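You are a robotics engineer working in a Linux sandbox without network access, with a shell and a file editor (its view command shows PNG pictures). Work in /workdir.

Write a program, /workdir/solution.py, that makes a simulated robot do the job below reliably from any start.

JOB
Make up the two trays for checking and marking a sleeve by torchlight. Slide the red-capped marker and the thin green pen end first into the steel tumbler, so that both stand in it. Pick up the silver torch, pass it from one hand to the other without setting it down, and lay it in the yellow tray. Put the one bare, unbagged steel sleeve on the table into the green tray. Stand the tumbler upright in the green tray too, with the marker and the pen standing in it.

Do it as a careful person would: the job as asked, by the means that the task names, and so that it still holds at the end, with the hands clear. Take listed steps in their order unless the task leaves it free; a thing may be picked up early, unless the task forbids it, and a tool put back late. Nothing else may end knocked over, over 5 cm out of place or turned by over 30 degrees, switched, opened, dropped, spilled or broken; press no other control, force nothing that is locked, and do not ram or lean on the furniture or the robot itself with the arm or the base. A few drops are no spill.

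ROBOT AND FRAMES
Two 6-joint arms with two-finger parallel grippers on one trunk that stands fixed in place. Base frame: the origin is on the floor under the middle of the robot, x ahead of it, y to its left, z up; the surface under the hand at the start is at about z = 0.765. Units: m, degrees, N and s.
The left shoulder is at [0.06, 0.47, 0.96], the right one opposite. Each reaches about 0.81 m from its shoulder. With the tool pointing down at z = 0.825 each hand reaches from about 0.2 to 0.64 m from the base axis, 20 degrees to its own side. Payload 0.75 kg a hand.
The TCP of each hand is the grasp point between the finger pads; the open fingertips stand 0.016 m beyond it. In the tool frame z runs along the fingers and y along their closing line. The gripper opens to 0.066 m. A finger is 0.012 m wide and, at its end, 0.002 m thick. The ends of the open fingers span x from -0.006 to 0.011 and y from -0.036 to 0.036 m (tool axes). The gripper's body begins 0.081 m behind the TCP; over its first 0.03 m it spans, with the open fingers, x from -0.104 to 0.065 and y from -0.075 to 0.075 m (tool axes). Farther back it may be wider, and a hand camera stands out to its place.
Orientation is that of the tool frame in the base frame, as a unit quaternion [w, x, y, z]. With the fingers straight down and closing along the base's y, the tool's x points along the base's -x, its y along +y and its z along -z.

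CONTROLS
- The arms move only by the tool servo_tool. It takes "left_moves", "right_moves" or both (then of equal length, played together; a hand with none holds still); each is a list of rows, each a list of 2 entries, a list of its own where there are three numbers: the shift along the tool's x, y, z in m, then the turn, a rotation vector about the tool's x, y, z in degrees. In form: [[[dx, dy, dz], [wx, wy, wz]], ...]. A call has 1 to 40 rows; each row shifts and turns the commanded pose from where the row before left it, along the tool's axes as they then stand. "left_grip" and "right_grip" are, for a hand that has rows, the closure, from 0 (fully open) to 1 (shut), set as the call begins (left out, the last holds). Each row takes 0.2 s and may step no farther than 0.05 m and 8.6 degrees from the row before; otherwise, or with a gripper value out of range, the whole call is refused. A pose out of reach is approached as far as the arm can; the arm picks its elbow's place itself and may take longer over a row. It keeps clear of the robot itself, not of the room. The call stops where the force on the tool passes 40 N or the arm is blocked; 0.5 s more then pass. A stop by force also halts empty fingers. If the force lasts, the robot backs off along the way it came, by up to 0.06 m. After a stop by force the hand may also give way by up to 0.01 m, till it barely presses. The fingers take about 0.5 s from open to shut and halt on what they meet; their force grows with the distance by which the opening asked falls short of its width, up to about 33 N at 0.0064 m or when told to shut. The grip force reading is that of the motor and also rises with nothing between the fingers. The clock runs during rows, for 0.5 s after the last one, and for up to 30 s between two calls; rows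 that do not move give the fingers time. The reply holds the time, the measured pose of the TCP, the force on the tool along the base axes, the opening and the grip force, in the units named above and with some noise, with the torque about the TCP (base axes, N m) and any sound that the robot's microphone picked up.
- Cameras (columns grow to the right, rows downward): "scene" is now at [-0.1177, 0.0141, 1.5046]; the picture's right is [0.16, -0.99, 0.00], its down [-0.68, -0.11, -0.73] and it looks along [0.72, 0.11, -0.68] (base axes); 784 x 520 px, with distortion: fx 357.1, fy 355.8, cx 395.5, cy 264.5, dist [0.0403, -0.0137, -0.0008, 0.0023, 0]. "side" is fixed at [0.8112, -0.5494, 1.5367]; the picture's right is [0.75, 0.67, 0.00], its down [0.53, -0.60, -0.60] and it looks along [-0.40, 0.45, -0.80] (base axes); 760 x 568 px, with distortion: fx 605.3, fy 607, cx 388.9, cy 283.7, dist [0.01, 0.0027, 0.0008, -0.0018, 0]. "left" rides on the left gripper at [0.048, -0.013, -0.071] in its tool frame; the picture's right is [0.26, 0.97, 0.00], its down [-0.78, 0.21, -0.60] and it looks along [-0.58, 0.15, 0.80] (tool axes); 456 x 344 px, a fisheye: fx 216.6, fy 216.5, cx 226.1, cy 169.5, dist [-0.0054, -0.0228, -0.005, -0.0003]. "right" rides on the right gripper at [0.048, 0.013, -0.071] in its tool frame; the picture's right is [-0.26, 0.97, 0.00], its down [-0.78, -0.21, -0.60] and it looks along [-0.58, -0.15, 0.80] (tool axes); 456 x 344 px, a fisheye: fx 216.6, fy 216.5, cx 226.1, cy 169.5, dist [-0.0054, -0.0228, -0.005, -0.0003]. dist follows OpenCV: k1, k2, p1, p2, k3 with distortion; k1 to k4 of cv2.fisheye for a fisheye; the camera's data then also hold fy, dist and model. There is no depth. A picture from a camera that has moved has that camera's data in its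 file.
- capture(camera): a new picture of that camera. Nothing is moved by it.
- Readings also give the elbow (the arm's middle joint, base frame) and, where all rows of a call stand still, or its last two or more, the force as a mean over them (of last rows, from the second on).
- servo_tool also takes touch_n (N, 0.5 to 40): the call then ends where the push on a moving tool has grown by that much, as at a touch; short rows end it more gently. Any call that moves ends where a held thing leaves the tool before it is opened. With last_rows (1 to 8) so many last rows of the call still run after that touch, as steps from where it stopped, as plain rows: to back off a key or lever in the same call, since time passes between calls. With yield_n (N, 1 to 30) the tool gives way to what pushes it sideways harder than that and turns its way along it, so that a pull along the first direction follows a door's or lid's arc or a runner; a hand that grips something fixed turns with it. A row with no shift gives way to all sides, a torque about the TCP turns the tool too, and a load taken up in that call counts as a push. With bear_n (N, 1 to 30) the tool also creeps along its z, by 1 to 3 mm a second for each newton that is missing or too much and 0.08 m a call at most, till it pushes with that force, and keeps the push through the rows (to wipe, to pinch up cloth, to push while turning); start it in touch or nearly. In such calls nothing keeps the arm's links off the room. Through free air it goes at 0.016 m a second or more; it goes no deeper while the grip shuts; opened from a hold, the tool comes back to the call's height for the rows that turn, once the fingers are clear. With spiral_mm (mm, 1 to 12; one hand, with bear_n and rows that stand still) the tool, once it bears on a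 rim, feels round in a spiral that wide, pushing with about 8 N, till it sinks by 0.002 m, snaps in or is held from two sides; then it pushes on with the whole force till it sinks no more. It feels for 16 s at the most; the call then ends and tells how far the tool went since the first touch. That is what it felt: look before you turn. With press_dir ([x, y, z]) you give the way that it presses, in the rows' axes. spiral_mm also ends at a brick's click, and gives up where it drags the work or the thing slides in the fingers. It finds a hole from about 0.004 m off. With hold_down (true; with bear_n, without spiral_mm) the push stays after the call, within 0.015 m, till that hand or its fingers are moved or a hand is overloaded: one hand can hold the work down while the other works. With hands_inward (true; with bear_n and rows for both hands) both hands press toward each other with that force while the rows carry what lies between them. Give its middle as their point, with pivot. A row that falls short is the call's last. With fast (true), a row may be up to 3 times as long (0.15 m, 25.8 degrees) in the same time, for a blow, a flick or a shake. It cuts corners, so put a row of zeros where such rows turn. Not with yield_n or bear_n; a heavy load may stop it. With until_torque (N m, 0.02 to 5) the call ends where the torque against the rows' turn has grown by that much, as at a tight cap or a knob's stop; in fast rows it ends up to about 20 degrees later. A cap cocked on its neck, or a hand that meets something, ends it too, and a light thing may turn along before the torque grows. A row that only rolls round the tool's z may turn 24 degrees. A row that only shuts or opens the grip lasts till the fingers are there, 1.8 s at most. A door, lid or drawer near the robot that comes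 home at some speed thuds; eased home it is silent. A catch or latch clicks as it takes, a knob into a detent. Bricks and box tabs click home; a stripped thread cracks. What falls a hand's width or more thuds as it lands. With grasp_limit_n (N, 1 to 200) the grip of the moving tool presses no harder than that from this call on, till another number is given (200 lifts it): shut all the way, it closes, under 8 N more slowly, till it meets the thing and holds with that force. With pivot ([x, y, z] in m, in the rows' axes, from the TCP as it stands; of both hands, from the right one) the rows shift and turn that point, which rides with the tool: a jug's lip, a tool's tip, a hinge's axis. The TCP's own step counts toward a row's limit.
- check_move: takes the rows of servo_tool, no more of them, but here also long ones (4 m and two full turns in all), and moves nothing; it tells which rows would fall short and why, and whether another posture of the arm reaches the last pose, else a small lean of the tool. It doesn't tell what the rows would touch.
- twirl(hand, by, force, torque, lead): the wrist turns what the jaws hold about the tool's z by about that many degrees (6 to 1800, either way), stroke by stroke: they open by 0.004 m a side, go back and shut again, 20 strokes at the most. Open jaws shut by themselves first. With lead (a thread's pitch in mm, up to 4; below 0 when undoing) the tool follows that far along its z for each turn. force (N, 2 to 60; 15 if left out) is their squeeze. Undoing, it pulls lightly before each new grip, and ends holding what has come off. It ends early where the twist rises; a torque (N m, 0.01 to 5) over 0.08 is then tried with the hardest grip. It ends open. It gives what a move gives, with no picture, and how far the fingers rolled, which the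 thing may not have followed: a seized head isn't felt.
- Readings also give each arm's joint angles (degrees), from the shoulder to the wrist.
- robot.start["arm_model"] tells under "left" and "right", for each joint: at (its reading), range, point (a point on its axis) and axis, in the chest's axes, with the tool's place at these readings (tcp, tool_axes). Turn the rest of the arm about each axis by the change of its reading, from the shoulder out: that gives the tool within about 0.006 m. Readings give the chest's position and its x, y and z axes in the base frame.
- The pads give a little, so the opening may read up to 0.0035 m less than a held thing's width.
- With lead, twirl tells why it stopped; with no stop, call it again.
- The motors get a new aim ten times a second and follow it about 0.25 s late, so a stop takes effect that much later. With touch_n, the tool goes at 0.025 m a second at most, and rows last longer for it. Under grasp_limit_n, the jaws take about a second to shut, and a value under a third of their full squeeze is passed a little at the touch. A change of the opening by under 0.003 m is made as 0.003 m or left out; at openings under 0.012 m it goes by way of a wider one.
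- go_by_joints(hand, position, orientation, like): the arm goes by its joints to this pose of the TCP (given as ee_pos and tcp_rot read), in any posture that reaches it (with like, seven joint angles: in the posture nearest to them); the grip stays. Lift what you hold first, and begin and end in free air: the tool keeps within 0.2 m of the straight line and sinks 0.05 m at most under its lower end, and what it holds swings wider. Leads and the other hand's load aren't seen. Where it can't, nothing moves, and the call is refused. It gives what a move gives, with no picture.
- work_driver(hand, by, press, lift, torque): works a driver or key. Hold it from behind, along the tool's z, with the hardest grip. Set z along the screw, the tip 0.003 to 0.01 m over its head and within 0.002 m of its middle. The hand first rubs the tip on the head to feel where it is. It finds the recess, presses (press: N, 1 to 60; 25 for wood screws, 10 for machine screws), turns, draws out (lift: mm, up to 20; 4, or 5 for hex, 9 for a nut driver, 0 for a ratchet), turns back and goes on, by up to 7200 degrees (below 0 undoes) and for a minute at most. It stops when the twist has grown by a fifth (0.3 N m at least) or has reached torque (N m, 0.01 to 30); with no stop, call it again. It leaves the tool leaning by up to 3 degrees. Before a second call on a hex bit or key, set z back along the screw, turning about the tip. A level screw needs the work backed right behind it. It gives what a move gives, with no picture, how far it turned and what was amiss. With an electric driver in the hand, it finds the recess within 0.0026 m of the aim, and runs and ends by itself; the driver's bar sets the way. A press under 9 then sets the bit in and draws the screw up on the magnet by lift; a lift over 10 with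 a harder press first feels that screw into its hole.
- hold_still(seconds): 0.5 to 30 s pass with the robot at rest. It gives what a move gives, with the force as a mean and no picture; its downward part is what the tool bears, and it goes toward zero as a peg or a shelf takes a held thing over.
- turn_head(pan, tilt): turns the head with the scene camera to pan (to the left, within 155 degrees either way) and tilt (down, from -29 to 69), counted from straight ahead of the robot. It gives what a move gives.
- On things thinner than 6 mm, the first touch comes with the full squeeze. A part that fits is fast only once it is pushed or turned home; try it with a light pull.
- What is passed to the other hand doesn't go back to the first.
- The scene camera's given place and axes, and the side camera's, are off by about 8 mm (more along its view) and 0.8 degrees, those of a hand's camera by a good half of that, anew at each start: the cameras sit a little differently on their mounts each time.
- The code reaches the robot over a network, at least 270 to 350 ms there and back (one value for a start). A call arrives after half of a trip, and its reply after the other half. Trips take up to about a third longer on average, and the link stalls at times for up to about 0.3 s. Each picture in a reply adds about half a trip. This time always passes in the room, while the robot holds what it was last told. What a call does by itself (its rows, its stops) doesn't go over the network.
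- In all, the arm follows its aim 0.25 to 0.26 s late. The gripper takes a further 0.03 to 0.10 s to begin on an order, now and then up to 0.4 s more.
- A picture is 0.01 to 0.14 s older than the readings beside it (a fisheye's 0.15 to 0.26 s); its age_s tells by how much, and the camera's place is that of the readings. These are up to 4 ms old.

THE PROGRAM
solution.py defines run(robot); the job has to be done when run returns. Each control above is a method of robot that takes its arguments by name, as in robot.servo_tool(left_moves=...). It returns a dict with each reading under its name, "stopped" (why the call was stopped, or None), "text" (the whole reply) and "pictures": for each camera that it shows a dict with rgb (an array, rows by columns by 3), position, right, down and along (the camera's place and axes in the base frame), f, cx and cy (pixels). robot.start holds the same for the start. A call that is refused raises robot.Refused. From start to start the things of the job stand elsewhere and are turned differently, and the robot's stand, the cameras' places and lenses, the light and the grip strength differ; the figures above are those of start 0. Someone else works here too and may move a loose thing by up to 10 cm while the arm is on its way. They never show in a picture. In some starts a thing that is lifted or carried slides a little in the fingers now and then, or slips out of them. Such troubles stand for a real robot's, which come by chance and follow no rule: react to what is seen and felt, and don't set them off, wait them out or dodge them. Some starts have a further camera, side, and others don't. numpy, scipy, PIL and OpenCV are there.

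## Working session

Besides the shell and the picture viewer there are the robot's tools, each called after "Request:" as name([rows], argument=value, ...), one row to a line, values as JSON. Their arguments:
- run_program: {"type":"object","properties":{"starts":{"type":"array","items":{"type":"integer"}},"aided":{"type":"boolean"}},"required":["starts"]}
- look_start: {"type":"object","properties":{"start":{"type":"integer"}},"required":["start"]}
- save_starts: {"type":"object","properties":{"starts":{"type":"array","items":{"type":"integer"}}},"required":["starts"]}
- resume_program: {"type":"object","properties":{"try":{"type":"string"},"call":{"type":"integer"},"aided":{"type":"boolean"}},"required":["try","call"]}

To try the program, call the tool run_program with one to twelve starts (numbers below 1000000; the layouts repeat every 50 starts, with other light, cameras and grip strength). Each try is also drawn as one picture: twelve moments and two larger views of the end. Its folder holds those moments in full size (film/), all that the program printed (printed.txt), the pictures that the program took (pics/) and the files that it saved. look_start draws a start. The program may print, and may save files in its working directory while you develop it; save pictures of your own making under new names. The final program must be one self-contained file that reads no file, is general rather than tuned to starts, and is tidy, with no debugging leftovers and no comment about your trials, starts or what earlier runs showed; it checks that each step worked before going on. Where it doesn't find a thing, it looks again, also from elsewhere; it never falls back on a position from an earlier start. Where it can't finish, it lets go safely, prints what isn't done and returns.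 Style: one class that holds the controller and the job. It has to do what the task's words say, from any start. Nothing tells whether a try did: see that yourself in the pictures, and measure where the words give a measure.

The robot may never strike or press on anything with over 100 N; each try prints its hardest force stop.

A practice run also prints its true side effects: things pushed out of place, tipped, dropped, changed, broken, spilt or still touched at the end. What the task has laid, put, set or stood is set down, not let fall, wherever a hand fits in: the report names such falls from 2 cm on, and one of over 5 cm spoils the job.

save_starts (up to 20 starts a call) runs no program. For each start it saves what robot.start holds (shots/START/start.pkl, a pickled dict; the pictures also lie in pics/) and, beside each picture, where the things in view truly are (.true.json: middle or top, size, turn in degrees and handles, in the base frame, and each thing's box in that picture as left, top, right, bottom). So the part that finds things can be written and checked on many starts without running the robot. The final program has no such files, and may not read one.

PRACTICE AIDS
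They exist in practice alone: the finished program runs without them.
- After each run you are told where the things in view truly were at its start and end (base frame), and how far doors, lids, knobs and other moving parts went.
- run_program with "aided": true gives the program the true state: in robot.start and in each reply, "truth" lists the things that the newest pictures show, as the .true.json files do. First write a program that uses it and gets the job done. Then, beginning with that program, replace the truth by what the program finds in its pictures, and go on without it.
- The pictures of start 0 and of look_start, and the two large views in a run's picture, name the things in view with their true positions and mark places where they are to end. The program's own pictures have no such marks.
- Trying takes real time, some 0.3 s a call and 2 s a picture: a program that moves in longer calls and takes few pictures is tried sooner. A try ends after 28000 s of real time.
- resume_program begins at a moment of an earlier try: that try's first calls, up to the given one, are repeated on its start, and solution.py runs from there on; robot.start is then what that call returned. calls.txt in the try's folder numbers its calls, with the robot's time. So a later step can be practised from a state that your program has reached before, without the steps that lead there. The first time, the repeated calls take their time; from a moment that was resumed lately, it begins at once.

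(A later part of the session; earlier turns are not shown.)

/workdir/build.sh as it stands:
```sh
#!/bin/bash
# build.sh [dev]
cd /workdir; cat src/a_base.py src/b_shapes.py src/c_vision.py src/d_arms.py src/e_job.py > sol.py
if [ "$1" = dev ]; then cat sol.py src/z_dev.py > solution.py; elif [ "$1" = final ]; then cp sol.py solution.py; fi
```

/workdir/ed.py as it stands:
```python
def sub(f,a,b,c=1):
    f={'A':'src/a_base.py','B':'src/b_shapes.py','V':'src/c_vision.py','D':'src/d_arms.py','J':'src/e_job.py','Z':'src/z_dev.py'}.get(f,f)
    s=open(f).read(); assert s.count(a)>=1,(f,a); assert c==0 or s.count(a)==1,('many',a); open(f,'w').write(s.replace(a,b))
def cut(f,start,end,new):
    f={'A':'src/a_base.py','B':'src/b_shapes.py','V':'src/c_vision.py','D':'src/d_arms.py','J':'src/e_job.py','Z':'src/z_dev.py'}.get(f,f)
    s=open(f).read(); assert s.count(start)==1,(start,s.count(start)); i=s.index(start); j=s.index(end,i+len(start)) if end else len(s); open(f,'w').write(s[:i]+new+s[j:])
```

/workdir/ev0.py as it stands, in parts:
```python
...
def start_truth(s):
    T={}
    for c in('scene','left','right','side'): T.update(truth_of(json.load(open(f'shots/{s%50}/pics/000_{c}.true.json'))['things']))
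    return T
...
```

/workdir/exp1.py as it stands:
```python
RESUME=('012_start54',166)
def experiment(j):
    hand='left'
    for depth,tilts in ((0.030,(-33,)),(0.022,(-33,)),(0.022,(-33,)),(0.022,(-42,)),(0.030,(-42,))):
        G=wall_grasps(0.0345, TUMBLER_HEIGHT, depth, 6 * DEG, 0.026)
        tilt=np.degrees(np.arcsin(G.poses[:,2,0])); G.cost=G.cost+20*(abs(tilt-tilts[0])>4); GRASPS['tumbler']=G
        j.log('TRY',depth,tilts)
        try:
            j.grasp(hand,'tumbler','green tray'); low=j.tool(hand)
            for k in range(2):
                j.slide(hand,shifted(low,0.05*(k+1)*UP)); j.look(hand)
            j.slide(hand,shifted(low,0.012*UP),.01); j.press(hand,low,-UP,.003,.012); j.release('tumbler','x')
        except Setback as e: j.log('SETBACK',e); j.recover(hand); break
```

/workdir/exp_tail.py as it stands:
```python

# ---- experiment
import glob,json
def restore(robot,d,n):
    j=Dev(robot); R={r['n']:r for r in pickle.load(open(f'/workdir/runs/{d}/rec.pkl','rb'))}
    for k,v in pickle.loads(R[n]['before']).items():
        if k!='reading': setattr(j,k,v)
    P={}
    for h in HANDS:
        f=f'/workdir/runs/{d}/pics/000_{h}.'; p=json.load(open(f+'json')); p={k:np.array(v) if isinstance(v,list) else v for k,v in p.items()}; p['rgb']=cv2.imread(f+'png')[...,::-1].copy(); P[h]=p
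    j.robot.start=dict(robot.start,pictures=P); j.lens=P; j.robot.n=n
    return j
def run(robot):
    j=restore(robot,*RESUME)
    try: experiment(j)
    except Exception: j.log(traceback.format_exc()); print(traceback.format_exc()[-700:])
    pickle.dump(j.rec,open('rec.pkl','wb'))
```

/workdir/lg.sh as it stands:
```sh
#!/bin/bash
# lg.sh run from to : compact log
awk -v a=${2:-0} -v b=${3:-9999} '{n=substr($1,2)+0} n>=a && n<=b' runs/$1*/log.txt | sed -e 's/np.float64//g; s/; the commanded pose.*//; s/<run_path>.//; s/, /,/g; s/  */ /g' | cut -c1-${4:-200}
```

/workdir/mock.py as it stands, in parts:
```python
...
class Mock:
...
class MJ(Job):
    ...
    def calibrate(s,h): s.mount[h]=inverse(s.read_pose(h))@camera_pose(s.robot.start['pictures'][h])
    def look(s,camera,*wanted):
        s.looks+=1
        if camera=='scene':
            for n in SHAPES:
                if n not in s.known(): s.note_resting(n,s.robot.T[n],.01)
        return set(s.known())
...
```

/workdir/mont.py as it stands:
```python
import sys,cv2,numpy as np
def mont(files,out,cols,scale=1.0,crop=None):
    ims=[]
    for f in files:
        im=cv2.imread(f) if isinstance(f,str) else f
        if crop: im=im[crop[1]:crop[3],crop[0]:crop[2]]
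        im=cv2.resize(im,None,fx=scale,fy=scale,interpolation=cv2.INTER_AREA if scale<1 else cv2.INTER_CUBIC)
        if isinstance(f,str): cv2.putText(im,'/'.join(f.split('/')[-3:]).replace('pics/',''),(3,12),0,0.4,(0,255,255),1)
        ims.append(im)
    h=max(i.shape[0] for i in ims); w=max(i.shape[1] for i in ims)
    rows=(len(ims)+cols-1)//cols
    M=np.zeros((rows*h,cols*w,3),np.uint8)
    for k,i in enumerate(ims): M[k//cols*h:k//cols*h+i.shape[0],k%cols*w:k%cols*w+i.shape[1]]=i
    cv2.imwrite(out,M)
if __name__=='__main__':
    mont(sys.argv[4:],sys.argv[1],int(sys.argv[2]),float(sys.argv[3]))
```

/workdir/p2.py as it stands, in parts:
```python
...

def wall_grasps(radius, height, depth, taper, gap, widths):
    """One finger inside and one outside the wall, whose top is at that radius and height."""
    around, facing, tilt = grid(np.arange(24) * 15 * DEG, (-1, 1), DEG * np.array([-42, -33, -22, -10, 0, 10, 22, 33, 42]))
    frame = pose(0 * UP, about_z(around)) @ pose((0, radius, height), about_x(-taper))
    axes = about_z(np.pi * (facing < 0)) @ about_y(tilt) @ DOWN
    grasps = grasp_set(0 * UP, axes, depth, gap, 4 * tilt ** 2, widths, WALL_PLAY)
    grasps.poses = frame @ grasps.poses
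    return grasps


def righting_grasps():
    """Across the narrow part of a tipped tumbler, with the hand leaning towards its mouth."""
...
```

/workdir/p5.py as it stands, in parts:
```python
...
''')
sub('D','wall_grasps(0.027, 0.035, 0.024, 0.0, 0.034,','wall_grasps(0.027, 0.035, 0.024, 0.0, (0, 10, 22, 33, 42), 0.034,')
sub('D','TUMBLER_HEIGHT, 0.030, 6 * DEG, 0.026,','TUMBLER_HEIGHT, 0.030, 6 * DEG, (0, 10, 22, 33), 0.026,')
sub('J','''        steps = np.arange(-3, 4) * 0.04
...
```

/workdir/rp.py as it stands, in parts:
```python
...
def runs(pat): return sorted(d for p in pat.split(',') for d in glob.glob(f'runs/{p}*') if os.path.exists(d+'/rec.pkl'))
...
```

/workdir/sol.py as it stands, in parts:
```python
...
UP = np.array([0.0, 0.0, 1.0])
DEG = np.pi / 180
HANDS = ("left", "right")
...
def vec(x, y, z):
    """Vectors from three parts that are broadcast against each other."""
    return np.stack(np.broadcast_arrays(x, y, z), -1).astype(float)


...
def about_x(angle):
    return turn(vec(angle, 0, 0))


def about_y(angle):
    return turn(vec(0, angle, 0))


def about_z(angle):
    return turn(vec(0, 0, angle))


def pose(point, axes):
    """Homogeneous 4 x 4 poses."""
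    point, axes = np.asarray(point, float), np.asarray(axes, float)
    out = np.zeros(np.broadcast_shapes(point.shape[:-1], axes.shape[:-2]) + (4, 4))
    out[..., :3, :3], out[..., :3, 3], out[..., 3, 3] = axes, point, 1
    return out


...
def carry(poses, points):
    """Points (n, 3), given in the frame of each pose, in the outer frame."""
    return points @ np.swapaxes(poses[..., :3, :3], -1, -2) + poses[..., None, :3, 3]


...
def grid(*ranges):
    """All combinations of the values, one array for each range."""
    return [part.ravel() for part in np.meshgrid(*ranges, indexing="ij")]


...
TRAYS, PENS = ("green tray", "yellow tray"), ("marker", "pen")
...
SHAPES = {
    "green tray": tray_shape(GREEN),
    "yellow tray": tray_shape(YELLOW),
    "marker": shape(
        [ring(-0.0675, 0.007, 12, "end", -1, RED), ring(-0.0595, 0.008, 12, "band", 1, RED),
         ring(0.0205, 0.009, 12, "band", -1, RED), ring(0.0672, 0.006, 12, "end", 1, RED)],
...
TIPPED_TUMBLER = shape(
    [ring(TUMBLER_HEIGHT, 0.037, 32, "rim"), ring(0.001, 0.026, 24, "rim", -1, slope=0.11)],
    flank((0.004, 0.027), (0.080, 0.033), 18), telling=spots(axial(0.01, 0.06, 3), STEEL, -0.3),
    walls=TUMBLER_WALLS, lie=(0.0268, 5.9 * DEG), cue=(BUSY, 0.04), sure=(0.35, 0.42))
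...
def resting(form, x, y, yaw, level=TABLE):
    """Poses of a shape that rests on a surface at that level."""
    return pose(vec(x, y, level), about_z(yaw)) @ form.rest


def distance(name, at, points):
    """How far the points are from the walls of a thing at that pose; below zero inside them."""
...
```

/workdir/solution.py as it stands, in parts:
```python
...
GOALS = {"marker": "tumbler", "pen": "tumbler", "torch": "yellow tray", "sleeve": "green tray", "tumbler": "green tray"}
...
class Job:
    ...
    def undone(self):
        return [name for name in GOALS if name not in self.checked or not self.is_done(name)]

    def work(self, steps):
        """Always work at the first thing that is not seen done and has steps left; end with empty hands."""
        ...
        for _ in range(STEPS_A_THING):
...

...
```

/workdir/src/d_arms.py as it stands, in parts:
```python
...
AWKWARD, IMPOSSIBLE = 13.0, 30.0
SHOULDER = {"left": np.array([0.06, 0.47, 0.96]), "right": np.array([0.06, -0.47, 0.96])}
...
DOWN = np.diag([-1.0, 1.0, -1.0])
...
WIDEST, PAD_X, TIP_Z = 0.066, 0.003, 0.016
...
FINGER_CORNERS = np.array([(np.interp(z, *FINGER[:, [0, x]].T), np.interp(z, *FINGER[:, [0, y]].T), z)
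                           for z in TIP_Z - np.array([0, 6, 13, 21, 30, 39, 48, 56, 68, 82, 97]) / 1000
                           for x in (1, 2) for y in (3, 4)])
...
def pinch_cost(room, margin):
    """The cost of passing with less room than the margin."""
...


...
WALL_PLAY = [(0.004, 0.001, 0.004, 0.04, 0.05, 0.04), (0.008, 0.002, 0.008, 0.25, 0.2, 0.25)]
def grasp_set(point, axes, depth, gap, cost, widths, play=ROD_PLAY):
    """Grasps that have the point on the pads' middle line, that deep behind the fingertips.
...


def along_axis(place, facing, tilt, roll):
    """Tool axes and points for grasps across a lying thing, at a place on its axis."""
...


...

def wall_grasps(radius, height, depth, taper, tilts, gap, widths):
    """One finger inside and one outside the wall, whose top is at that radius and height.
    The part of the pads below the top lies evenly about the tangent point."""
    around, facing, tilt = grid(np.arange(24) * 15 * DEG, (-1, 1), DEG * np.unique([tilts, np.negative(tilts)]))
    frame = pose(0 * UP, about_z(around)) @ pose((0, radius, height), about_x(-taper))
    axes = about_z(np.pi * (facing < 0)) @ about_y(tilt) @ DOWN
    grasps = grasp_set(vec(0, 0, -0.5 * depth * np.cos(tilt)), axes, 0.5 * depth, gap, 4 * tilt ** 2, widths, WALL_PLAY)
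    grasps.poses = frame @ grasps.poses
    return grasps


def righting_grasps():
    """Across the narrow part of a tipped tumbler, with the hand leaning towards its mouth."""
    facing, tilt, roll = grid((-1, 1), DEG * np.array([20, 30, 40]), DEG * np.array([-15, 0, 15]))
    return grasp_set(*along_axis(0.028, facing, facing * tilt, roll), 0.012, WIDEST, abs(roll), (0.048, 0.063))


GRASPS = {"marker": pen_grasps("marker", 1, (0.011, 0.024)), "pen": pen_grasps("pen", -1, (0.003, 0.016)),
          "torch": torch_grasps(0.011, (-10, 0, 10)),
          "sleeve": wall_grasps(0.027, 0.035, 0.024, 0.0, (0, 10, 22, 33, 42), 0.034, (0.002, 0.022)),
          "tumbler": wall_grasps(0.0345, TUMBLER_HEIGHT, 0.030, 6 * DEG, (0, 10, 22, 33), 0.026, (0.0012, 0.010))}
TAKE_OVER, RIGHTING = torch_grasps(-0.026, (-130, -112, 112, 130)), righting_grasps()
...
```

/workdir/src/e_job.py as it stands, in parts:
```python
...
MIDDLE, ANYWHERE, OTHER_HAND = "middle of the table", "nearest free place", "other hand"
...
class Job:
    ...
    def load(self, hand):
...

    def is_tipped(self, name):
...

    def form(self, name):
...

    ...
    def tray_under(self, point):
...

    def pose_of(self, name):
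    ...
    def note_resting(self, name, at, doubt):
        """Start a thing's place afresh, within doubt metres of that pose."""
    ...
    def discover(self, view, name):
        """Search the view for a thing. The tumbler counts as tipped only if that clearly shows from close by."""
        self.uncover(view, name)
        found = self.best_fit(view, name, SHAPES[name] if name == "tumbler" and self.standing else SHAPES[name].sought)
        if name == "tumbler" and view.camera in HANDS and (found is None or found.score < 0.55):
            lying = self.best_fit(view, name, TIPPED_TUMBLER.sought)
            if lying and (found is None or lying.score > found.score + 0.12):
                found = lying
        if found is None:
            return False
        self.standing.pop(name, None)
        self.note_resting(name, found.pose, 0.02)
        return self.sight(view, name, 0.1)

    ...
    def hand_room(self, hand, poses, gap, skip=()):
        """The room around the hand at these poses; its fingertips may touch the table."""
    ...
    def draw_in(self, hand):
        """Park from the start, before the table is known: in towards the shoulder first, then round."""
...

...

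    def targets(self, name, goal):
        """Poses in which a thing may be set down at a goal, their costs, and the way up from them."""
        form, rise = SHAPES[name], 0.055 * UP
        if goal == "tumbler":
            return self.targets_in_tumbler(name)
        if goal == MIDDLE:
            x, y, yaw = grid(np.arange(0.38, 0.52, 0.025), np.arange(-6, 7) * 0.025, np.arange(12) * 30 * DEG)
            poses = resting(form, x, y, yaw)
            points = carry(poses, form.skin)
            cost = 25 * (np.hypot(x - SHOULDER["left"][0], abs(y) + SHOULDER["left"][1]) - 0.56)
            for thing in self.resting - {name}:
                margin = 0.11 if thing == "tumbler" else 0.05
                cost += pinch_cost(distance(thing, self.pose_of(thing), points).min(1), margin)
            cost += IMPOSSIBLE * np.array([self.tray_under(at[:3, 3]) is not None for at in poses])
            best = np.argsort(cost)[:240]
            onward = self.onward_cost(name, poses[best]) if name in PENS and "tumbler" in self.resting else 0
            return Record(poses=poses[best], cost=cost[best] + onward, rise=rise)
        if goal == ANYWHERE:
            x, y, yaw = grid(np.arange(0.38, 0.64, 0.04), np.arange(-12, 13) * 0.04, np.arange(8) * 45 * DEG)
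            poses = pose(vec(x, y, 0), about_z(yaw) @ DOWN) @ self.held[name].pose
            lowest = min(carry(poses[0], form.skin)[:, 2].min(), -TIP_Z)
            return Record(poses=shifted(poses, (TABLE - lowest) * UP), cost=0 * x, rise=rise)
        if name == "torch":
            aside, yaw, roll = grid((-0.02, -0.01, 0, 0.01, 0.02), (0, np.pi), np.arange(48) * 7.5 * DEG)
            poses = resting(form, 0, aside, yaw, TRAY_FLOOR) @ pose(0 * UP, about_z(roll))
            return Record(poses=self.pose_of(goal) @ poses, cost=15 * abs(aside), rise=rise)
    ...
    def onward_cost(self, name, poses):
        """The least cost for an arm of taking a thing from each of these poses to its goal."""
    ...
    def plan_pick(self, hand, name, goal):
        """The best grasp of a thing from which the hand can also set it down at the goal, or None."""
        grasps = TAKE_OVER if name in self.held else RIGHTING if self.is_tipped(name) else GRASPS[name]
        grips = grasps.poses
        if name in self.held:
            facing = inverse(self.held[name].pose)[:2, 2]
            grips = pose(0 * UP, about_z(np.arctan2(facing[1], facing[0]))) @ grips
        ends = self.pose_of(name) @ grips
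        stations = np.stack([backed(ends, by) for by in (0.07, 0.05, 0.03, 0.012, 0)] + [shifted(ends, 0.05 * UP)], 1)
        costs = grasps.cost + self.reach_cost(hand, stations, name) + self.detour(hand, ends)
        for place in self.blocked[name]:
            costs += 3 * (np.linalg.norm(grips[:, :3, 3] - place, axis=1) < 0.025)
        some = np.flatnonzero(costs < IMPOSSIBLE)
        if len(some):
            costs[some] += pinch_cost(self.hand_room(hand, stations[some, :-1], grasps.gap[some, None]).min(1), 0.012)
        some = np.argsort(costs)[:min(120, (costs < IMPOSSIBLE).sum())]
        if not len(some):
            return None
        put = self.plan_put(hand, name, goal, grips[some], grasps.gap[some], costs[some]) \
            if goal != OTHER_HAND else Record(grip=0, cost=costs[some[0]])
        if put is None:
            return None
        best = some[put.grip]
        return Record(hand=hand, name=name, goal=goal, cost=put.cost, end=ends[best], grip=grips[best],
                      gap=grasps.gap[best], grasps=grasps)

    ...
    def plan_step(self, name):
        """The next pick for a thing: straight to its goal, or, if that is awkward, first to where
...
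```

```bash
cd /workdir && cat > p6.py <<'EOF'
from ed import *
cut('D','def wall_grasps','def righting','''def wall_grasps(radius, height, depth, taper, gap, widths):
    """One finger inside and one outside the wall, whose top is at that radius and height."""
    around, facing, tilt = grid(np.arange(24) * 15 * DEG, (-1, 1), DEG * np.r_[-42:-9:11, 0, 9:43:11])
    frame = pose(0 * UP, about_z(around)) @ pose((0, radius, height), about_x(-taper))
    axes = about_z(np.pi * (facing < 0)) @ about_y(tilt) @ DOWN
    grasps = grasp_set(vec(0, 0, -0.3 * depth * np.cos(tilt)), axes, 0.7 * depth, gap, 5 * tilt ** 2, widths, WALL_PLAY)
    grasps.poses = frame @ grasps.poses
    return grasps


''')
sub('D','DEG * np.r_[-42:-9:11, 0, 9:43:11]','DEG * 10.5 * np.arange(-4, 5)')
sub('D','wall_grasps(0.027, 0.035, 0.024, 0.0, (0, 10, 22, 33, 42), 0.034,','wall_grasps(0.027, 0.035, 0.024, 0.0, 0.034,')
sub('D','TUMBLER_HEIGHT, 0.030, 6 * DEG, (0, 10, 22, 33), 0.026,','TUMBLER_HEIGHT, 0.030, 6 * DEG, 0.026,')
sub('J','''        some = np.flatnonzero(costs < IMPOSSIBLE)
        if len(some):
            costs[some] += pinch_cost(self.hand_room(hand, stations[some, :-1]''','''        for pen, at in self.standing.items() if name == "tumbler" else ():
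            between_pads = carry(grips, FINGER_CORNERS * (1, 0, 1))
            costs += pinch_cost(np.maximum(distance(pen, at, between_pads).min(1), 0), 0.022)
        some = np.flatnonzero(costs < IMPOSSIBLE)
        if len(some):
            costs[some] += pinch_cost(self.hand_room(hand, stations[some, :-1]''')
EOF
python3 p6.py && ./build.sh && (python3 mock.py "range(0,20)" > m1.txt & python3 mock.py "range(20,40)" > m2.txt; wait; cat m1.txt m2.txt | sed 's/.*Rtor/Rtor/' | cat -n); python3 - <<'EOF'
import sys; sys.path.insert(0,'/workdir')
from ev0 import *
for st in range(40):
    T=start_truth(st); p=T['tumbler'][:3,3]; s=T['sleeve'][:3,3]
    print(st, p[:2].round(2), round(min(np.linalg.norm((p-SHOULDER[h])[:2]) for h in HANDS),2), round(min(np.linalg.norm((s-SHOULDER[h])[:2]) for h in HANDS),2), end=' ; ')
EOF
```

```text
     1	Rtor 3 h45 | Lsle 4 h59 | Rtum>M 7 | Ltum 1 h55 |  q 11 2 tumbler
     2	Rtor 3 h64 | Lsle 1 h99 | Ltum 2 h59 |  q 9 1 pen
     3	Rtor 3 h140 | Lsle 2 h99 | Ltum 6 h56 |  q 10 1 marker
     4	Rtor 2 h36 | Lsle 4 h59 | Rtum>M 7 | Ltum 1 h59 |  q 6 2 pen
     5	Rtor 3 h44 | Lsle 1 h99 | Ltum 5 h59 |  q 10 1 pen
     6	Rtor 3 h43 | Lsle 3 h99 | Ltum 5 h59 |  q 3 1 marker
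     7	Rtor 3 h45 | Lsle 1 h59 | Ltum 3 h59 |  q 9 1 pen
     8	Rtor 2 h45 | Lsle 3 h99 | Rtum>M 9 | Ltum 0 h94 |  q 9 1 marker
     9	Rtor 2 h44 | Lsle 2 h99 | Ltum 5 h59 |  q 9 1 marker
    10	Rtor 3 h45 | Lsle 1 h50 | Ltum 1 h59 |  q 4 1 pen
    11	Rtor 2 h44 | Lsle 4 h59 | Ltum 2 h59 |  q 10 1 pen
    12	Rtor 2 h36 | Lsle 0 h89 | Ltum 3 h59 |  q 7 1 marker
    13	Rtor 3 h44 | Lsle 1 h88 | Ltum 5 h57 |  q 5 1 pen
    14	Rtor 2 h45 | Lsle 0 h88 | Ltum 1 h55 |  q 4 1 pen
    15	Rtor 3 h44 | Lsle 1 h89 | Ltum 5 h57 |  q 7 2 tumbler
    16	Rtor 2 h44 | Lsle 1 h99 | Ltum 3 h59 |  q 7 1 marker
    17	Rtor 3 h44 | Lsle 2 h99 | Ltum 5 h57 |  q 7 1 marker
    18	Rtor 3 h80 | Lsle 1 h99 | Ltum 3 h55 |  q 5 1 pen
    19	Rtor 2 h44 | Lsle 1 h99 | Ltum 8 h59 |  q 7 1 marker
    20	Rtor 3 h59 | Lsle 3 h99 | Ltum 5 h57 |  q 9 1 marker
    21	Rtor 2 h44 | Lsle 2 h59 | Rtum>M 7 | Ltum 0 h94 |  q 6 2 tumbler
    22	Rtor 3 h45 | Rsle>M 1 | Lsle 6 h59 | Rtum>M 9 | Ltum 3 h59 |  q 7 1 pen
    23	Rtor 2 h44 | Lsle 0 h59 | Ltum 5 h59 |  q 7 1 marker
    24	Rtor 2 h36 | Lsle 2 h59 | Rtum>M 7 | Ltum 1 h59 |  q 5 1 pen
    25	Rtor 3 h59 | Lsle 4 h59 | Ltum 5 h59 |  q 7 2 tumbler
    26	Rtor 2 h44 | Lsle 0 h59 | Ltum 3 h59 |  q 10 2 tumbler
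    27	Rtor 3 h44 | Lsle 2 h99 | Ltum 5 h57 |  q 6 1 pen
    28	Rtor 3 h44 | Lsle 1 h99 | Ltum 3 h59 |  q 8 1 pen
    29	Rtor 3 h44 | Lsle 7 h59 | Rtum>M 9 | Ltum 1 h94 |  q 8 1 pen
    30	Rtor 3 h44 | Lsle 3 h59 | Ltum 7 h59 |  q 8 2 tumbler
    31	Rtor 3 h45 | Lsle 1 h88 | Ltum 3 h59 |  q 9 1 marker
    32	Rtor 2 h60 | Rsle 4 h59 | Rtum 5 h59 |  q -5 2 
    33	Rtor 3 h61 | Lsle 5 h59 | Rtum>M 9 | Ltum 1 h99 |  q 7 1 pen
    34	Rtor 4 h60 | Lsle 0 h59 | Ltum 2 h59 |  q 2 2 marker
    35	Rtor 2 h44 | Rsle>M 4 | Lsle 1 h99 | Ltum 2 h59 |  q 6 1 pen
    36	Rtor 3 h45 | Lsle 2 h59 | Ltum 7 h59 |  q 7 2 tumbler
    37	Rtor 3 h108 | Lsle 1 h59 | Ltum 2 h59 |  q 11 2 tumbler
    38	Rtor 2 h44 | Lsle 2 h59 | Ltum 5 h59 |  q 8 1 marker
    39	Rtor 4 h44 | Lsle 0 h88 | Ltum 5 h57 |  q 6 1 marker
    40	Rtor 5 h47 | Lsle 0 h59 | Ltum 5 h55 |  q 7 1 torch
0 [ 0.65 -0.09] 0.7 0.53 ; 1 [0.52 0.05] 0.63 0.54 ; 2 [0.62 0.12] 0.66 0.59 ; 3 [ 0.6  -0.09] 0.66 0.52 ; 4 [0.56 0.04] 0.66 0.56 ; 5 [0.61 0.06] 0.69 0.63 ; 6 [0.46 0.02] 0.6 0.52 ; 7 [ 0.61 -0.06] 0.69 0.61 ; 8 [0.52 0.  ] 0.66 0.54 ; 9 [0.55 0.08] 0.62 0.54 ; 10 [0.52 0.05] 0.63 0.56 ; 11 [0.55 0.04] 0.65 0.54 ; 12 [0.61 0.04] 0.7 0.54 ; 13 [0.55 0.09] 0.62 0.54 ; 14 [0.58 0.01] 0.69 0.52 ; 15 [0.58 0.04] 0.68 0.51 ; 16 [0.59 0.02] 0.7 0.57 ; 17 [0.58 0.06] 0.66 0.55 ; 18 [0.6  0.04] 0.69 0.55 ; 19 [ 0.54 -0.03] 0.65 0.56 ; 20 [ 0.6  -0.02] 0.71 0.59 ; 21 [ 0.64 -0.06] 0.7 0.54 ; 22 [0.57 0.  ] 0.69 0.51 ; 23 [ 0.58 -0.04] 0.68 0.57 ; 24 [0.6  0.03] 0.7 0.59 ; 25 [0.65 0.15] 0.67 0.44 ; 26 [0.58 0.02] 0.69 0.55 ; 27 [0.58 0.05] 0.67 0.55 ; 28 [ 0.62 -0.08] 0.68 0.52 ; 29 [ 0.54 -0.05] 0.64 0.56 ; 30 [0.54 0.03] 0.65 0.54 ; 31 [ 0.63 -0.31] 0.59 0.33 ; 32 [ 0.65 -0.1 ] 0.7 0.46 ; 33 [0.65 0.25] 0.63 0.42 ; 34 [0.52 0.06] 0.62 0.63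 ; 35 [ 0.52 -0.07] 0.61 0.51 ; 36 [ 0.49 -0.  ] 0.63 0.57 ; 37 [ 0.57 -0.01] 0.69 0.57 ; 38 [0.64 0.11] 0.69 0.49 ; 39 [0.63 0.21] 0.62 0.46 ; 
```

```bash
cd /workdir && cat > mv.py <<'EOF'
from rp import *
for d in runs(sys.argv[1]):
    try: R=pickle.load(open(d+'/rec.pkl','rb'))
    except Exception as e: print(d,'x'); continue
    last={}; touched=set()
    for r in R:
        try: b=pickle.loads(r['before'])
        except Exception: b={}
        for n in b.get('held',{}): last.pop(n,None); touched.add(n)
        for n,t in r['truth'].items():
            if n in b.get('held',{}) or n in touched and n in PENS: continue
            c=np.array(t['centre'])
            if n in last and np.linalg.norm(c-last[n])>.03:
                f=lambda p: round(min(np.linalg.norm((p-SHOULDER[h])[:2]) for h in HANDS),2)
                print(d[5:],r['n'],n,last[n].round(2),'->',(c-last[n]).round(3),'reach',f(last[n]),f(c))
            last[n]=c
EOF
python3 mv.py 004,005,006,007,008,009,010,011,012,014
```

```text
009_start4 68 sleeve [0.38 0.   0.78] -> [-0.03  0.08  0.  ] reach 0.56 0.48
010_start50 9 marker [ 0.39 -0.25  0.77] -> [-0.03 -0.07  0.  ] reach 0.39 0.33
010_start81 65 torch [ 0.35 -0.08  0.79] -> [ 0.03 -0.09  0.  ] reach 0.48 0.43
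010_start89 50 pen [0.31 0.16 0.77] -> [ 0.05 -0.04  0.  ] reach 0.4 0.46
011_start50 63 torch [0.4  0.13 0.79] -> [0.03 0.05 0.  ] reach 0.48 0.47
012_start57 17 marker [ 0.46 -0.14  0.77] -> [-0.05 -0.06  0.  ] reach 0.51 0.43
012_start57 121 green tray [0.56 0.22 0.78] -> [0.03 0.2  0.  ] reach 0.56 0.53
012_start58 210 tumbler [0.52 0.   0.81] -> [ 0.06 -0.04 -0.02] reach 0.66 0.67
012_start59 53 torch [0.43 0.23 0.79] -> [-0.01  0.06  0.  ] reach 0.44 0.4
012_start62 124 tumbler [0.61 0.04 0.81] -> [ 0.01 -0.03 -0.02] reach 0.7 0.73
```

```bash
cd /workdir && python3 - <<'EOF'
from ed import *
sub('D','DEG * 10.5 * np.arange(-4, 5)','DEG * 10.5 * np.arange(-5, 6)')
sub('D','''    grasps = grasp_set(vec(0, 0, -0.3 * depth * np.cos(tilt)), axes, 0.7 * depth, gap, 5 * tilt ** 2, widths, WALL_PLAY)''',
'''    cost = 5 * tilt ** 2 + 6 * (abs(tilt) > 45 * DEG)
    grasps = grasp_set(vec(0, 0, -0.3 * depth * np.cos(tilt)), axes, 0.7 * depth, gap, cost, widths, WALL_PLAY)''')
EOF
./build.sh; cat > mt.py <<'EOF'
from mock import *
rng=np.random.default_rng(0)
for st in eval(sys.argv[1]):
    r=Mock(st); j=MJ(r); [j.calibrate(h) for h in HANDS]; [j.draw_in(h) for h in HANDS]; j.look('scene'); out=[]
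    p=r.T['tumbler'][:3,3]
    for n in ('marker','pen','torch','sleeve'): j.resting.discard(n)
    for yaw in range(0,360,30):
        j.note_resting('tumbler',resting(TIPPED_TUMBLER,p[0],p[1],yaw*DEG),.01)
        pl=j.plan_step('tumbler'); out.append('--' if pl is None else f'{pl.hand[0]}{pl.cost:.0f}')
    print(st,p[:2].round(2),*out)
EOF
python3 mt.py "range(0,12)"
```

```text
0 [ 0.65 -0.09] -- -- -- -- -- -- r4 r7 r4 -- -- --
1 [0.52 0.05] -- -- l6 l4 l4 l4 l4 l4 r5 r5 -- --
2 [0.62 0.12] -- -- -- l7 l4 l5 l4 l4 -- -- -- --
3 [ 0.6  -0.09] -- -- -- -- -- r5 r4 r4 r4 r4 -- --
4 [0.56 0.04] -- -- -- l4 l4 l4 l4 r5 r5 r11 -- --
5 [0.61 0.06] -- -- -- l6 l4 l5 l4 -- -- -- -- --
6 [0.46 0.02] -- -- l4 l4 l4 l4 l4 l4 r4 r4 r4 --
7 [ 0.61 -0.06] -- -- -- -- -- -- r6 r5 r4 r10 -- --
8 [0.52 0.  ] -- -- -- l4 l5 l4 l4 r4 r4 r4 -- --
9 [0.55 0.08] -- -- l7 l4 l4 l4 l4 l4 -- -- -- --
10 [0.52 0.05] -- -- l5 l4 l4 l4 l4 r4 r5 r4 -- --
11 [0.55 0.04] -- -- -- l4 l4 l4 l4 r5 r5 r5 -- --
```

```bash
cd /workdir && python3 - <<'EOF'
from ed import *
cut('J','''        if goal == MIDDLE:
            x, y, yaw = grid(np.arange(0.38, 0.52''','''        if goal == ANYWHERE:''','''        if goal == MIDDLE:
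            return self.targets_in_middle(name)
''')
sub('J','''    def targets(self, name, goal):''','''    def targets_in_middle(self, name):
        """Poses on the free table that both hands reach. A tipped tumbler is stood up there; failing that,
        it is laid with its mouth towards the robot, from where it can be."""
        x, y, yaw, lying = grid(np.arange(0.38, 0.52, 0.025), np.arange(-6, 7) * 0.025, np.arange(12) * 30 * DEG,
                                np.arange(1 + self.is_tipped(name)))
        poses = np.where(lying[:, None, None], resting(self.form(name), x, y, yaw), resting(SHAPES[name], x, y, yaw))
        points = carry(poses, SHAPES[name].skin)
        cost = 25 * (np.hypot(x - SHOULDER["left"][0], abs(y) + SHOULDER["left"][1]) - 0.56)
        for thing in self.resting - {name}:
            margin = 0.11 if thing == "tumbler" else 0.05
            cost += pinch_cost(distance(thing, self.pose_of(thing), points).min(1), margin)
        cost += IMPOSSIBLE * np.array([self.tray_under(at[:3, 3]) is not None for at in poses])
        best = np.argsort(cost + IMPOSSIBLE * lying * (np.cos(yaw) > -0.8))[:240]
        onward = self.onward_cost(name, poses[best]) if name in PENS and "tumbler" in self.resting else 8 * lying[best]
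        return Record(poses=poses[best], cost=cost[best] + onward, rise=0.055 * UP)

    def targets(self, name, goal):''')
cut('D','def righting_grasps','GRASPS = ','''def righting_grasps():
    """Across the narrow part of a tipped tumbler. To stand it up, the hand has to lean towards its mouth."""
    facing, tilt, roll = grid((-1, 1), DEG * np.array([-40, -25, 0, 20, 30, 40]), DEG * np.array([-15, 0, 15]))
    return grasp_set(*along_axis(0.028, facing, facing * tilt, roll), 0.012, WIDEST, abs(roll), (0.048, 0.063))


''')
EOF
./build.sh; python3 mt.py "range(0,8)"; for a in "012_start62 120 130" "012_start58 205 212" "012_start54 178 184"; do ./lg.sh $a 130 | grep -E "LOOK|tumbler"; done
```

```text
0 [ 0.65 -0.09] -- r21 r14 -- -- -- r4 r7 r4 -- -- --
1 [0.52 0.05] l14 l20 l6 l4 l4 l4 l4 l4 r5 r5 l12 l12
2 [0.62 0.12] l14 -- -- l7 l4 l5 l4 l4 -- l13 l12 l13
3 [ 0.6  -0.09] r14 r13 r12 r13 -- r5 r4 r4 r4 r4 -- --
4 [0.56 0.04] l15 -- r23 l4 l4 l4 l4 r5 r5 r11 l13 l12
5 [0.61 0.06] -- -- -- l6 l4 l5 l4 -- -- -- l16 l14
6 [0.46 0.02] l13 r12 l4 l4 l4 l4 l4 l4 r4 r4 r4 l12
7 [ 0.61 -0.06] -- r15 r16 -- -- -- r6 r5 r4 r10 -- --
[124] LOOK scene ('tumbler','green tray') d [-17.8,-3.8,8.1] e [0.0,-0.5,0.6]
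[124] tumbler ok [(0.6,0.43,0.0),(0.42,1.0,0.5),(0.37,0.44,0.9),(0.42,1.0,0.1)] est-true [63.4,-434.9,16.5] tilt 84
[124] plan_pick left tumbler green tray None
[124] plan_pick right tumbler green tray None
[124] plan_pick left tumbler middle of the table None
[124] plan_pick right tumbler middle of the table (3.91,'gap',0.026,'z',[0.5,-0.22,-0.83],'x',[-0.83,0.16,-0.54])
[124] plan_pick right tumbler middle of the table (3.91,'gap',0.026,'z',[0.5,-0.22,-0.83],'x',[-0.83,0.16,-0.54])
[126] LOOK right ('tumbler',) d [-1.7,-9.5,-4.2] e [2.5,2.2,-3.0]
[126] tumbler MISS [(0.34,1.0,1.9),(0.28,1.0,0.6),(0.26,1.0,0.3),(0.2,0.87,0.7)] est-true [63.4,-434.9,16.5] tilt 84
[128] LOOK right ('tumbler',) d [-0.5,-12.2,-3.4] e [1.9,1.9,-4.1]
[128] tumbler MISS [(0.24,1.0,1.1),(0.32,0.67,1.4),(0.29,0.77,1.4),(0.21,1.0,1.5)] est-true [63.4,-434.9,16.5] tilt 84
[128] RECOVER the tumbler is not where it was
[210] LOOK scene ('sleeve','green tray') d [-9.0,0.2,-1.3] e [0.1,-1.3,-0.7]
[210] tumbler ok [(-0.1,1.0,0.9),(0.44,1.0,0.3),(0.41,1.0,2.3),(0.37,1.0,0.6)] est-true [-78.4,147.5,20.5] tilt 84
[210] ===== tumbler 1074 122 647.1
[211] LOOK scene ('tumbler','green tray') d [-9.0,0.3,-0.9] e [0.0,-1.3,-0.7]
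[211] tumbler ok [(0.44,1.0,1.3)] est-true [-78.2,147.7,20.5] tilt 84
[211] plan_pick left tumbler green tray (1.2,'gap',0.026,'z',[0.03,-0.1,-0.99],'x',[-0.96,-0.3,0.0])
[211] plan_pick right tumbler green tray None
[211] plan_pick left tumbler green tray (1.2,'gap',0.026,'z',[0.03,-0.1,-0.99],'x',[-0.96,-0.3,0.0])
[182] LOOK scene ('tumbler','green tray') d [-27.1,6.4,14.0] e [-0.3,-0.1,0.1]
[182] tumbler ok [(0.08,1.0,1.5),(0.44,1.0,1.9),(0.44,1.0,0.9),(0.39,1.0,2.3)] est-true [137.6,-53.6,20.5] tilt 84
[182] plan_pick left tumbler green tray (1.17,'gap',0.026,'z',[0.1,-0.18,-0.98],'x',[-0.86,0.48,-0.17])
[182] plan_pick right tumbler green tray None
[182] plan_pick left tumbler green tray (1.17,'gap',0.026,'z',[0.1,-0.18,-0.98],'x',[-0.86,0.48,-0.17])
[184] LOOK left ('tumbler',) d [3.3,5.1,-4.4] e [2.5,0.8,1.8]
[184] tumbler ok [(0.29,1.0,4.8),(0.4,1.0,0.4),(0.4,1.0,0.4),(0.4,1.0,0.4)] est-true [151.5,-26.9,20.5] tilt 84
[184] plan_pick left tumbler green tray (0.56,'gap',0.026,'z',[0.1,-0.18,-0.98],'x',[-0.86,0.48,-0.17])
```

```bash
cd /workdir && python3 - <<'EOF'
from ed import *
sub('J','''The tumbler counts as tipped only if that clearly shows from close by."""''','''The tumbler counts as tipped only if that fits clearly better,
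        and in a view from afar only once it is missing from a place."""''')
sub('J','''        if name == "tumbler" and view.camera in HANDS and (found is None or found.score < 0.55):''',
'''        suspect = view.camera in HANDS or name in self.resting or self.missed[name]
        if name == "tumbler" and suspect and (found is None or found.score < 0.55):''')
open('exp1.py','w').write('''
RESUME=('012_start62',124)
def experiment(j):
    j.checked={'torch','sleeve'}
    j.work(dict.fromkeys(GOALS,20)); print(j.undone())
''')
EOF
./build.sh dev; cat exp_tail.py exp1.py >> solution.py; python3 - <<'EOF'
import pickle
import sys; sys.path.insert(0,'/workdir')
from rp import *
R={r['n']:r for r in pickle.load(open('runs/012_start62/rec.pkl','rb'))}
b=pickle.loads(R[124]['before']); print({k:(v if k in('resting','held','torch_taker','blocked','missed','tipped') else type(v)) for k,v in b.items()}); print(R[124]['truth'])
EOF
```

```text
{'reading': <class 'dict'>, 'state': <class 'numpy.ndarray'>, 'cov': <class 'numpy.ndarray'>, 'resting': {'green tray', 'torch', 'yellow tray', 'sleeve'}, 'held': {}, 'standing': <class 'dict'>, 'mount': <class 'dict'>, 'last_posture': <class 'dict'>, 'torch_taker': 'right', 'evidence': <class 'dict'>, 'blocked': {'marker': [], 'pen': [], 'torch': [], 'sleeve': [], 'tumbler': []}}
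{'marker': {'name': 'marker pen', 'centre': [0.603, -0.033, 0.781], 'size': [0.135, 0.02, 0.018], 'yaw': 72.0, 'tilt': 100, 'foot_top_z': [0.769, 0.793]}, 'pen': {'name': 'pen', 'centre': [0.616, -0.04, 0.776], 'size': [0.142, 0.012, 0.01], 'yaw': -108.0, 'tilt': 155, 'foot_top_z': [0.769, 0.784]}, 'torch': {'name': 'torch', 'centre': [0.574, -0.198, 0.787], 'size': [0.167, 0.044, 0.044], 'yaw': 96.0, 'tilt': 108, 'foot_top_z': [0.754, 0.82], 'handles': [[0.572, -0.221, 0.786]]}, 'sleeve': {'name': 'bare steel sleeve', 'centre': [0.568, 0.173, 0.786], 'size': [0.068, 0.068, 0.035], 'yaw': 42.0, 'tilt': 0, 'foot_top_z': [0.769, 0.804]}, 'tumbler': {'name': 'steel tumbler', 'centre': [0.622, 0.006, 0.797], 'size': [0.076, 0.074, 0.097], 'yaw': 161.0, 'tilt': 84, 'foot_top_z': [0.743, 0.852]}}
```

Request:
resume_program(try="012_start62", call=124, aided=true)

```text
start 62: the program ran to its end; ended at 939 s after 235 calls; force stops 0; side effects: tumbler tipped; picture: runs/015_start62/film.png
truly, at the start (base frame, m): marker pen middle [0.471, -0.173, 0.774], turned 85.0 degrees; tumbler top [0.613, 0.038, 0.769], turned 143.0 degrees; pen middle [0.392, -0.281, 0.77], turned -8.0 degrees; torch middle [0.429, 0.195, 0.787], turned 84.0 degrees; yellow sample tray top [0.57, -0.2, 0.767], turned 90.0 degrees; bare steel sleeve middle [0.364, -0.019, 0.782], turned -26.0 degrees; green bore-ok tray top [0.56, 0.22, 0.767], turned 90.0 degrees; steel tumbler middle [0.613, 0.038, 0.814], turned 143.0 degrees; yellow sample tray middle [0.57, -0.2, 0.782], turned 90.0 degrees; green bore-ok tray middle [0.56, 0.22, 0.782], turned 90.0 degrees
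truly, at the end (base frame, m): marker pen middle [0.607, -0.005, 0.781], turned 67.0 degrees; tumbler top [0.64, 0.064, 0.793], turned 157.0 degrees; pen middle [0.622, -0.007, 0.776], turned -114.0 degrees; torch middle [0.618, -0.19, 0.787], turned 92.0 degrees; yellow sample tray top [0.582, -0.187, 0.767], turned 85.0 degrees; bare steel sleeve middle [0.568, 0.173, 0.786], turned 42.0 degrees; green bore-ok tray top [0.56, 0.22, 0.767], turned 90.0 degrees; steel tumbler middle [0.625, 0.022, 0.797], turned 157.0 degrees; green bore-ok tray middle [0.56, 0.22, 0.782], turned 90.0 degrees; bagged steel sleeve middle [0.715, 0.26, 0.785], turned 130.0 degrees; milky bag middle [0.719, 0.268, 0.766]; milky bag middle [0.716, 0.278, 0.767]; bagged steel sleeve middle [0.79, 0.066, 0.783], turned 47.0 degrees; lid middle [0.5, -0.72, 1.013], turned 90.0 degrees; yellow sample tray middle [0.582, -0.187, 0.782], turned 85.0 degrees; bagged steel sleeve middle [0.74, -0.115, 0.783], turned -70.0 degrees
Setback: the right hand closed to 0.000 m on the tumbler.
Setback: the right hand closed to 0.028 m on the tumbler.
Setback: the right hand closed to 0.035 m on the tumbler.
Setback: the right hand closed to 0.031 m on the tumbler.
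Setback: the right hand closed to 0.029 m on the tumbler.
Setback: the right hand closed to 0.036 m on the tumbler.
Setback: the right hand finds no grasp of the tumbler.
Setback: neither hand can take the tumbler.
Setback: the right hand closed to 0.004 m on the tumbler.
Setback: the right hand finds no grasp of the tumbler.
Setback: the right hand closed to 0.007 m on the tumbler.
Setback: the right hand met something before the torch.
Setback: neither hand can take the tumbler.
Setback: neither hand can take the tumbler.
Setback: neither hand can take the tumbler.
Setback: neither hand can take the tumbler.
['marker', 'pen', 'tumbler']
```

```bash
cd /workdir && ./lg.sh 015_start62 124 170 190 | grep -vE "tray|sleeve|torch" | head -70; ls runs/015_start62 | grep jpg | tr '\n' ' '
```

```text
[124] ===== marker 0 1 308.8
[125] grip left 0.066 -> 0.0658 0.1 F [9.0,0.5,4.1]
[126] LOOK scene ('marker','tumbler') d [-17.9,-3.8,8.2] e [0.0,-0.5,0.6]
[126] marker MISS [(0.16,0.67,0.2),(0.18,0.54,0.4),(0.15,0.57,1.0),(0.06,0.54,0.6)] 0.12 est-true [72.3,-397.1,53.3] tilt 100
[126] tumbler ok [(0.61,0.43,0.0),(0.41,1.0,0.6),(0.39,0.45,0.8),(0.41,1.0,0.2)] est-true [63.2,-434.5,16.5] tilt 84
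[126] pen MISS [] 0.0 est-true [65.4,-402.8,56.0] tilt 155
[127] travel right [0.519,-0.44,0.96] err [-3.0,-0.1,-8.7] [-0.1,1.1,-0.2] q [5.0,21.0,82.0,-3.0,76.0,0.0] F [-19.4,-2.3,-3.0] w 0.0659 0.0
[128] LOOK right ('tumbler','marker') d [-0.1,-1.9,2.0] e [3.1,1.3,-2.4]
[128] marker MISS [] est-true [71.6,-397.1,53.3] tilt 100
[128] tumbler MISS [(0.22,1.0,1.7),(0.47,0.51,0.5),(0.4,0.84,1.8),(0.3,0.95,0.5)] est-true [62.5,-434.5,16.5] tilt 84
[128] pen MISS [] est-true [64.7,-402.8,56.0] tilt 155
[129] travel right [0.559,-0.4,0.88] err [2.0,0.1,-0.0] [0.4,0.3,0.3] q [9.0,34.0,74.0,-3.0,71.0,4.0] F [-20.4,-4.6,0.7] w 0.0659 0.1
[130] LOOK right ('tumbler','marker') d [-0.4,-3.9,7.6] e [1.8,0.4,-2.3]
[130] marker MISS [] -0.65 est-true [69.2,-399.0,53.3] tilt 100
[130] tumbler ok [(0.39,1.0,3.8)] est-true [60.1,-436.3,16.5] tilt 84
[130] pen MISS [] 0.0 est-true [59.6,-394.2,63.6] tilt 155
[131] travel right [0.28,-0.47,1.06] err [-2.1,2.5,3.4] [-0.1,-1.1,0.2] q [2.0,-27.0,117.0,-2.0,89.0,0.0] F [13.3,1.7,6.2] w 0.0659 0.0
[132] LOOK scene ('marker',) d [-18.7,-3.2,8.1] e [0.0,-0.5,0.5]
[132] marker MISS [(0.17,0.67,0.2),(0.17,0.67,1.0),(0.17,0.54,0.5),(-0.03,0.43,2.0)] 0.1 est-true [70.6,-398.4,53.3] tilt 100
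[132] tumbler ok [(0.44,1.0,1.3)] est-true [61.5,-435.7,16.5] tilt 84
[132] pen MISS [] 0.0 est-true [61.0,-393.6,63.6] tilt 155
[134] LOOK scene ('marker',) d [-19.5,-1.4,8.4] e [0.2,-0.6,0.6]
[134] marker MISS [(0.17,0.68,0.5),(0.11,0.52,0.8),(0.0,1.0,0.7),(0.06,0.67,1.1)] -0.08 est-true [71.0,-388.9,49.9] tilt 100
[134] tumbler ok [(0.47,1.0,0.9)] est-true [61.9,-435.7,16.5] tilt 84
[134] pen MISS [] 0.0 est-true [53.3,-384.1,62.4] tilt 155
[136] LOOK scene ('marker',) d [-19.2,-1.5,5.7] e [-0.1,-0.8,0.4]
[136] marker MISS [(0.18,0.5,0.8),(0.27,0.26,0.7),(0.27,0.27,0.8),(0.18,1.0,1.0)] -0.19 est-true [71.3,-388.9,49.9] tilt 100
[136] tumbler ok [(0.42,1.0,1.1)] est-true [62.2,-435.8,16.5] tilt 84
[136] pen MISS [] 0.0 est-true [59.7,-385.2,58.8] tilt 155
[137] travel left [0.278,0.159,1.01] err [1.5,0.2,0.3] [-0.5,0.5,0.5] q [-55.0,3.0,96.0,-1.0,78.0,-7.0] F [-6.7,10.5,-3.0] w 0.0658 0.1
[138] LOOK left ('marker',) d [4.0,2.9,1.6] e [2.3,0.8,-6.6]
[138] marker MISS [] est-true [71.3,-388.9,49.9] tilt 100
[138] pen MISS [] est-true [59.7,-385.2,58.8] tilt 155
[139] travel left [0.404,0.309,1.01] err [-2.3,0.6,0.1] [0.2,-0.1,-0.7] q [-26.0,2.0,97.0,-0.0,78.0,-6.0] F [-5.0,1.0,-4.6] w 0.0658 0.1
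[140] LOOK left ('marker',) d [2.0,4.2,1.5] e [2.1,2.2,-6.4]
[140] marker MISS [] est-true [71.3,-388.9,49.9] tilt 100
[140] pen MISS [] est-true [59.7,-385.2,58.8] tilt 155
[141] travel left [0.439,0.503,1.01] err [2.0,-1.4,-0.2] [0.2,0.0,0.2] q [5.0,3.0,96.0,-1.0,78.0,-7.0] F [-8.0,-0.9,-1.7] w 0.0658 0.1
[142] LOOK left ('marker',) d [-0.3,4.1,1.5] e [0.8,2.7,-6.4]
[142] marker MISS [] est-true [71.3,-388.9,49.9] tilt 100
[142] pen MISS [] est-true [59.7,-385.2,58.8] tilt 155
[143] travel left [0.28,0.47,1.06] err [-1.4,-1.3,4.7] [-0.1,-0.8,0.1] q [-0.0,-29.0,118.0,-1.0,88.0,-7.0] F [10.5,0.8,3.4] w 0.0658 0.0
[144] travel right [0.278,-0.159,1.01] err [4.2,-0.6,-4.2] [0.3,0.8,0.1] q [55.0,5.0,96.0,-1.0,79.0,-1.0] F [-8.8,-13.6,-5.0] w 0.0659 0.0
[145] LOOK right ('marker',) d [-1.0,-1.6,5.4] e [0.4,2.6,-1.8]
[145] marker MISS [] est-true [71.3,-388.9,49.9] tilt 100
[145] pen MISS [] est-true [59.7,-385.2,58.8] tilt 155
[146] travel right [0.404,-0.309,1.01] err [-2.2,0.6,2.0] [-0.3,0.1,0.1] q [27.0,4.0,95.0,-3.0,80.0,0.0] F [1.6,0.8,-8.3] w 0.0659 0.2
[147] LOOK right ('marker',) d [-3.8,-1.3,3.9] e [1.6,2.2,-1.9]
[147] marker MISS [] est-true [71.3,-389.0,49.9] tilt 100
[147] pen MISS [] est-true [59.7,-385.3,58.8] tilt 155
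[148] travel right [0.439,-0.503,1.01] err [1.7,1.1,-0.3] [-0.1,-0.3,0.1] q [-3.0,5.0,95.0,-3.0,79.0,-0.0] F [-14.6,2.1,-2.7] w 0.0659 0.0
[149] LOOK right ('marker',) d [-3.4,0.2,3.7] e [2.6,0.8,-1.9]
[149] marker MISS [] est-true [71.3,-389.0,49.9] tilt 100
[149] pen MISS [] est-true [59.7,-385.3,58.8] tilt 155
[150] travel right [0.28,-0.47,1.06] err [-0.2,-1.4,3.5] [0.0,-0.6,-0.4] q [1.0,-27.0,116.0,-3.0,89.0,-0.0] F [13.1,-1.1,6.1] w 0.0659 0.0
[152] LOOK scene ('marker','tumbler') d [-22.1,0.1,4.9] e [-0.1,-0.8,0.5]
[152] marker MISS [(0.27,0.54,0.3),(0.18,0.55,0.4),(0.17,0.54,2.1),(0.17,0.56,1.2)] 0.12 est-true [72.5,-388.9,49.9] tilt 100
[152] tumbler ok [(0.47,1.0,1.0)] est-true [63.4,-435.7,16.5] tilt 84
[152] pen MISS [] 0.0 est-true [60.9,-385.2,58.8] tilt 155
[153] travel right [0.519,-0.434,0.96] err [-2.3,-0.0,-7.1] [0.1,1.0,0.1] q [6.0,22.0,81.0,-2.0,77.0,-0.0] F [-19.4,-3.5,-3.0] w 0.0659 0.1
[154] LOOK right ('tumbler','marker') d [-1.5,-1.3,4.3] e [2.8,1.0,-2.3]
[154] tumbler ok [(0.17,1.0,0.9),(0.51,0.44,0.8),(0.48,0.65,0.5),(0.47,0.65,0.2)] est-true [128.7,-334.7,-0.2] tilt 84 TIPPED
[155] travel right [0.559,-0.394,0.88] err [0.4,-0.6,-1.5] [0.0,0.2,0.0] q [10.0,35.0,74.0,-3.0,70.0,4.0] F [-19.0,-4.4,1.1] w 0.0659 0.0
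[156] LOOK right ('tumbler','marker') d [0.8,-4.3,1.5] e [2.8,1.4,-2.8]
[156] tumbler ok [(0.35,0.74,3.3)] est-true [128.2,-325.1,-0.2] tilt 84 TIPPED
[157] travel right [0.28,-0.47,1.06] err [-1.2,1.4,4.5] [-0.2,-1.2,0.2] q [2.0,-28.0,117.0,-3.0,89.0,0.0] F [12.8,2.0,5.6] w 0.0659 0.0
[158] LOOK scene ('marker',) d [-22.5,0.9,4.8] e [-0.1,-0.8,0.4]
[158] marker MISS [(0.26,0.53,0.3),(0.2,0.54,0.4),(0.18,0.55,2.1),(0.08,0.96,0.6)] 
[158] tumbler MISS [(0.1,1.0,1.8),(0.63,0.4,1.0),(0.54,0.47,0.5),(0.31,0.64,0.2)] est-true [-32.2,-288.0,-0.2] tilt 84 TIPPED
[160] LOOK scene ('marker',) d [-22.0,1.2,4.7] e [0.1,-0.9,0.5]
o126_scene.jpg o128_right.jpg o130_right.jpg o132_scene.jpg o134_scene.jpg o136_scene.jpg o138_left.jpg o140_left.jpg o142_left.jpg o145_right.jpg o147_right.jpg o149_right.jpg o152_scene.jpg o154_right.jpg o156_right.jpg o158_scene.jpg o160_scene.jpg o162_scene.jpg o164_left.jpg o166_left.jpg o168_left.jpg o171_right.jpg o173_right.jpg o175_right.jpg o178_scene.jpg o180_right.jpg o182_right.jpg o184_right.jpg o186_right.jpg o196_scene.jpg o198_right.jpg o200_right.jpg o202_right.jpg o204_right.jpg o214_scene.jpg o216_right.jpg o218_right.jpg o220_right.jpg o228_scene.jpg o230_right.jpg o232_right.jpg o234_right.jpg o244_scene.jpg o246_right.jpg o248_right.jpg o258_scene.jpg o260_right.jpg o262_right.jpg o272_scene.jpg o274_right.jpg o278_scene.jpg o280_right.jpg o282_scene.jpg o284_right.jpg o286_right.jpg o288_right.jpg o290_right.jpg o300_scene.jpg o302_right.jpg o306_scene.jpg o308_right.jpg o310_right.jpg o313_right.jpg o316_right.jpg o327_scene.jpg o329_right.jpg o331_right.jpg o333_right.jpg o335_right.jpg o343_scene.jpg o345_right.jpg o347_right.jpg o349_scene.jpg o351_right.jpg o353_scene.jpg o355_left.jpg o357_scene.jpg o359_left.jpg 
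```

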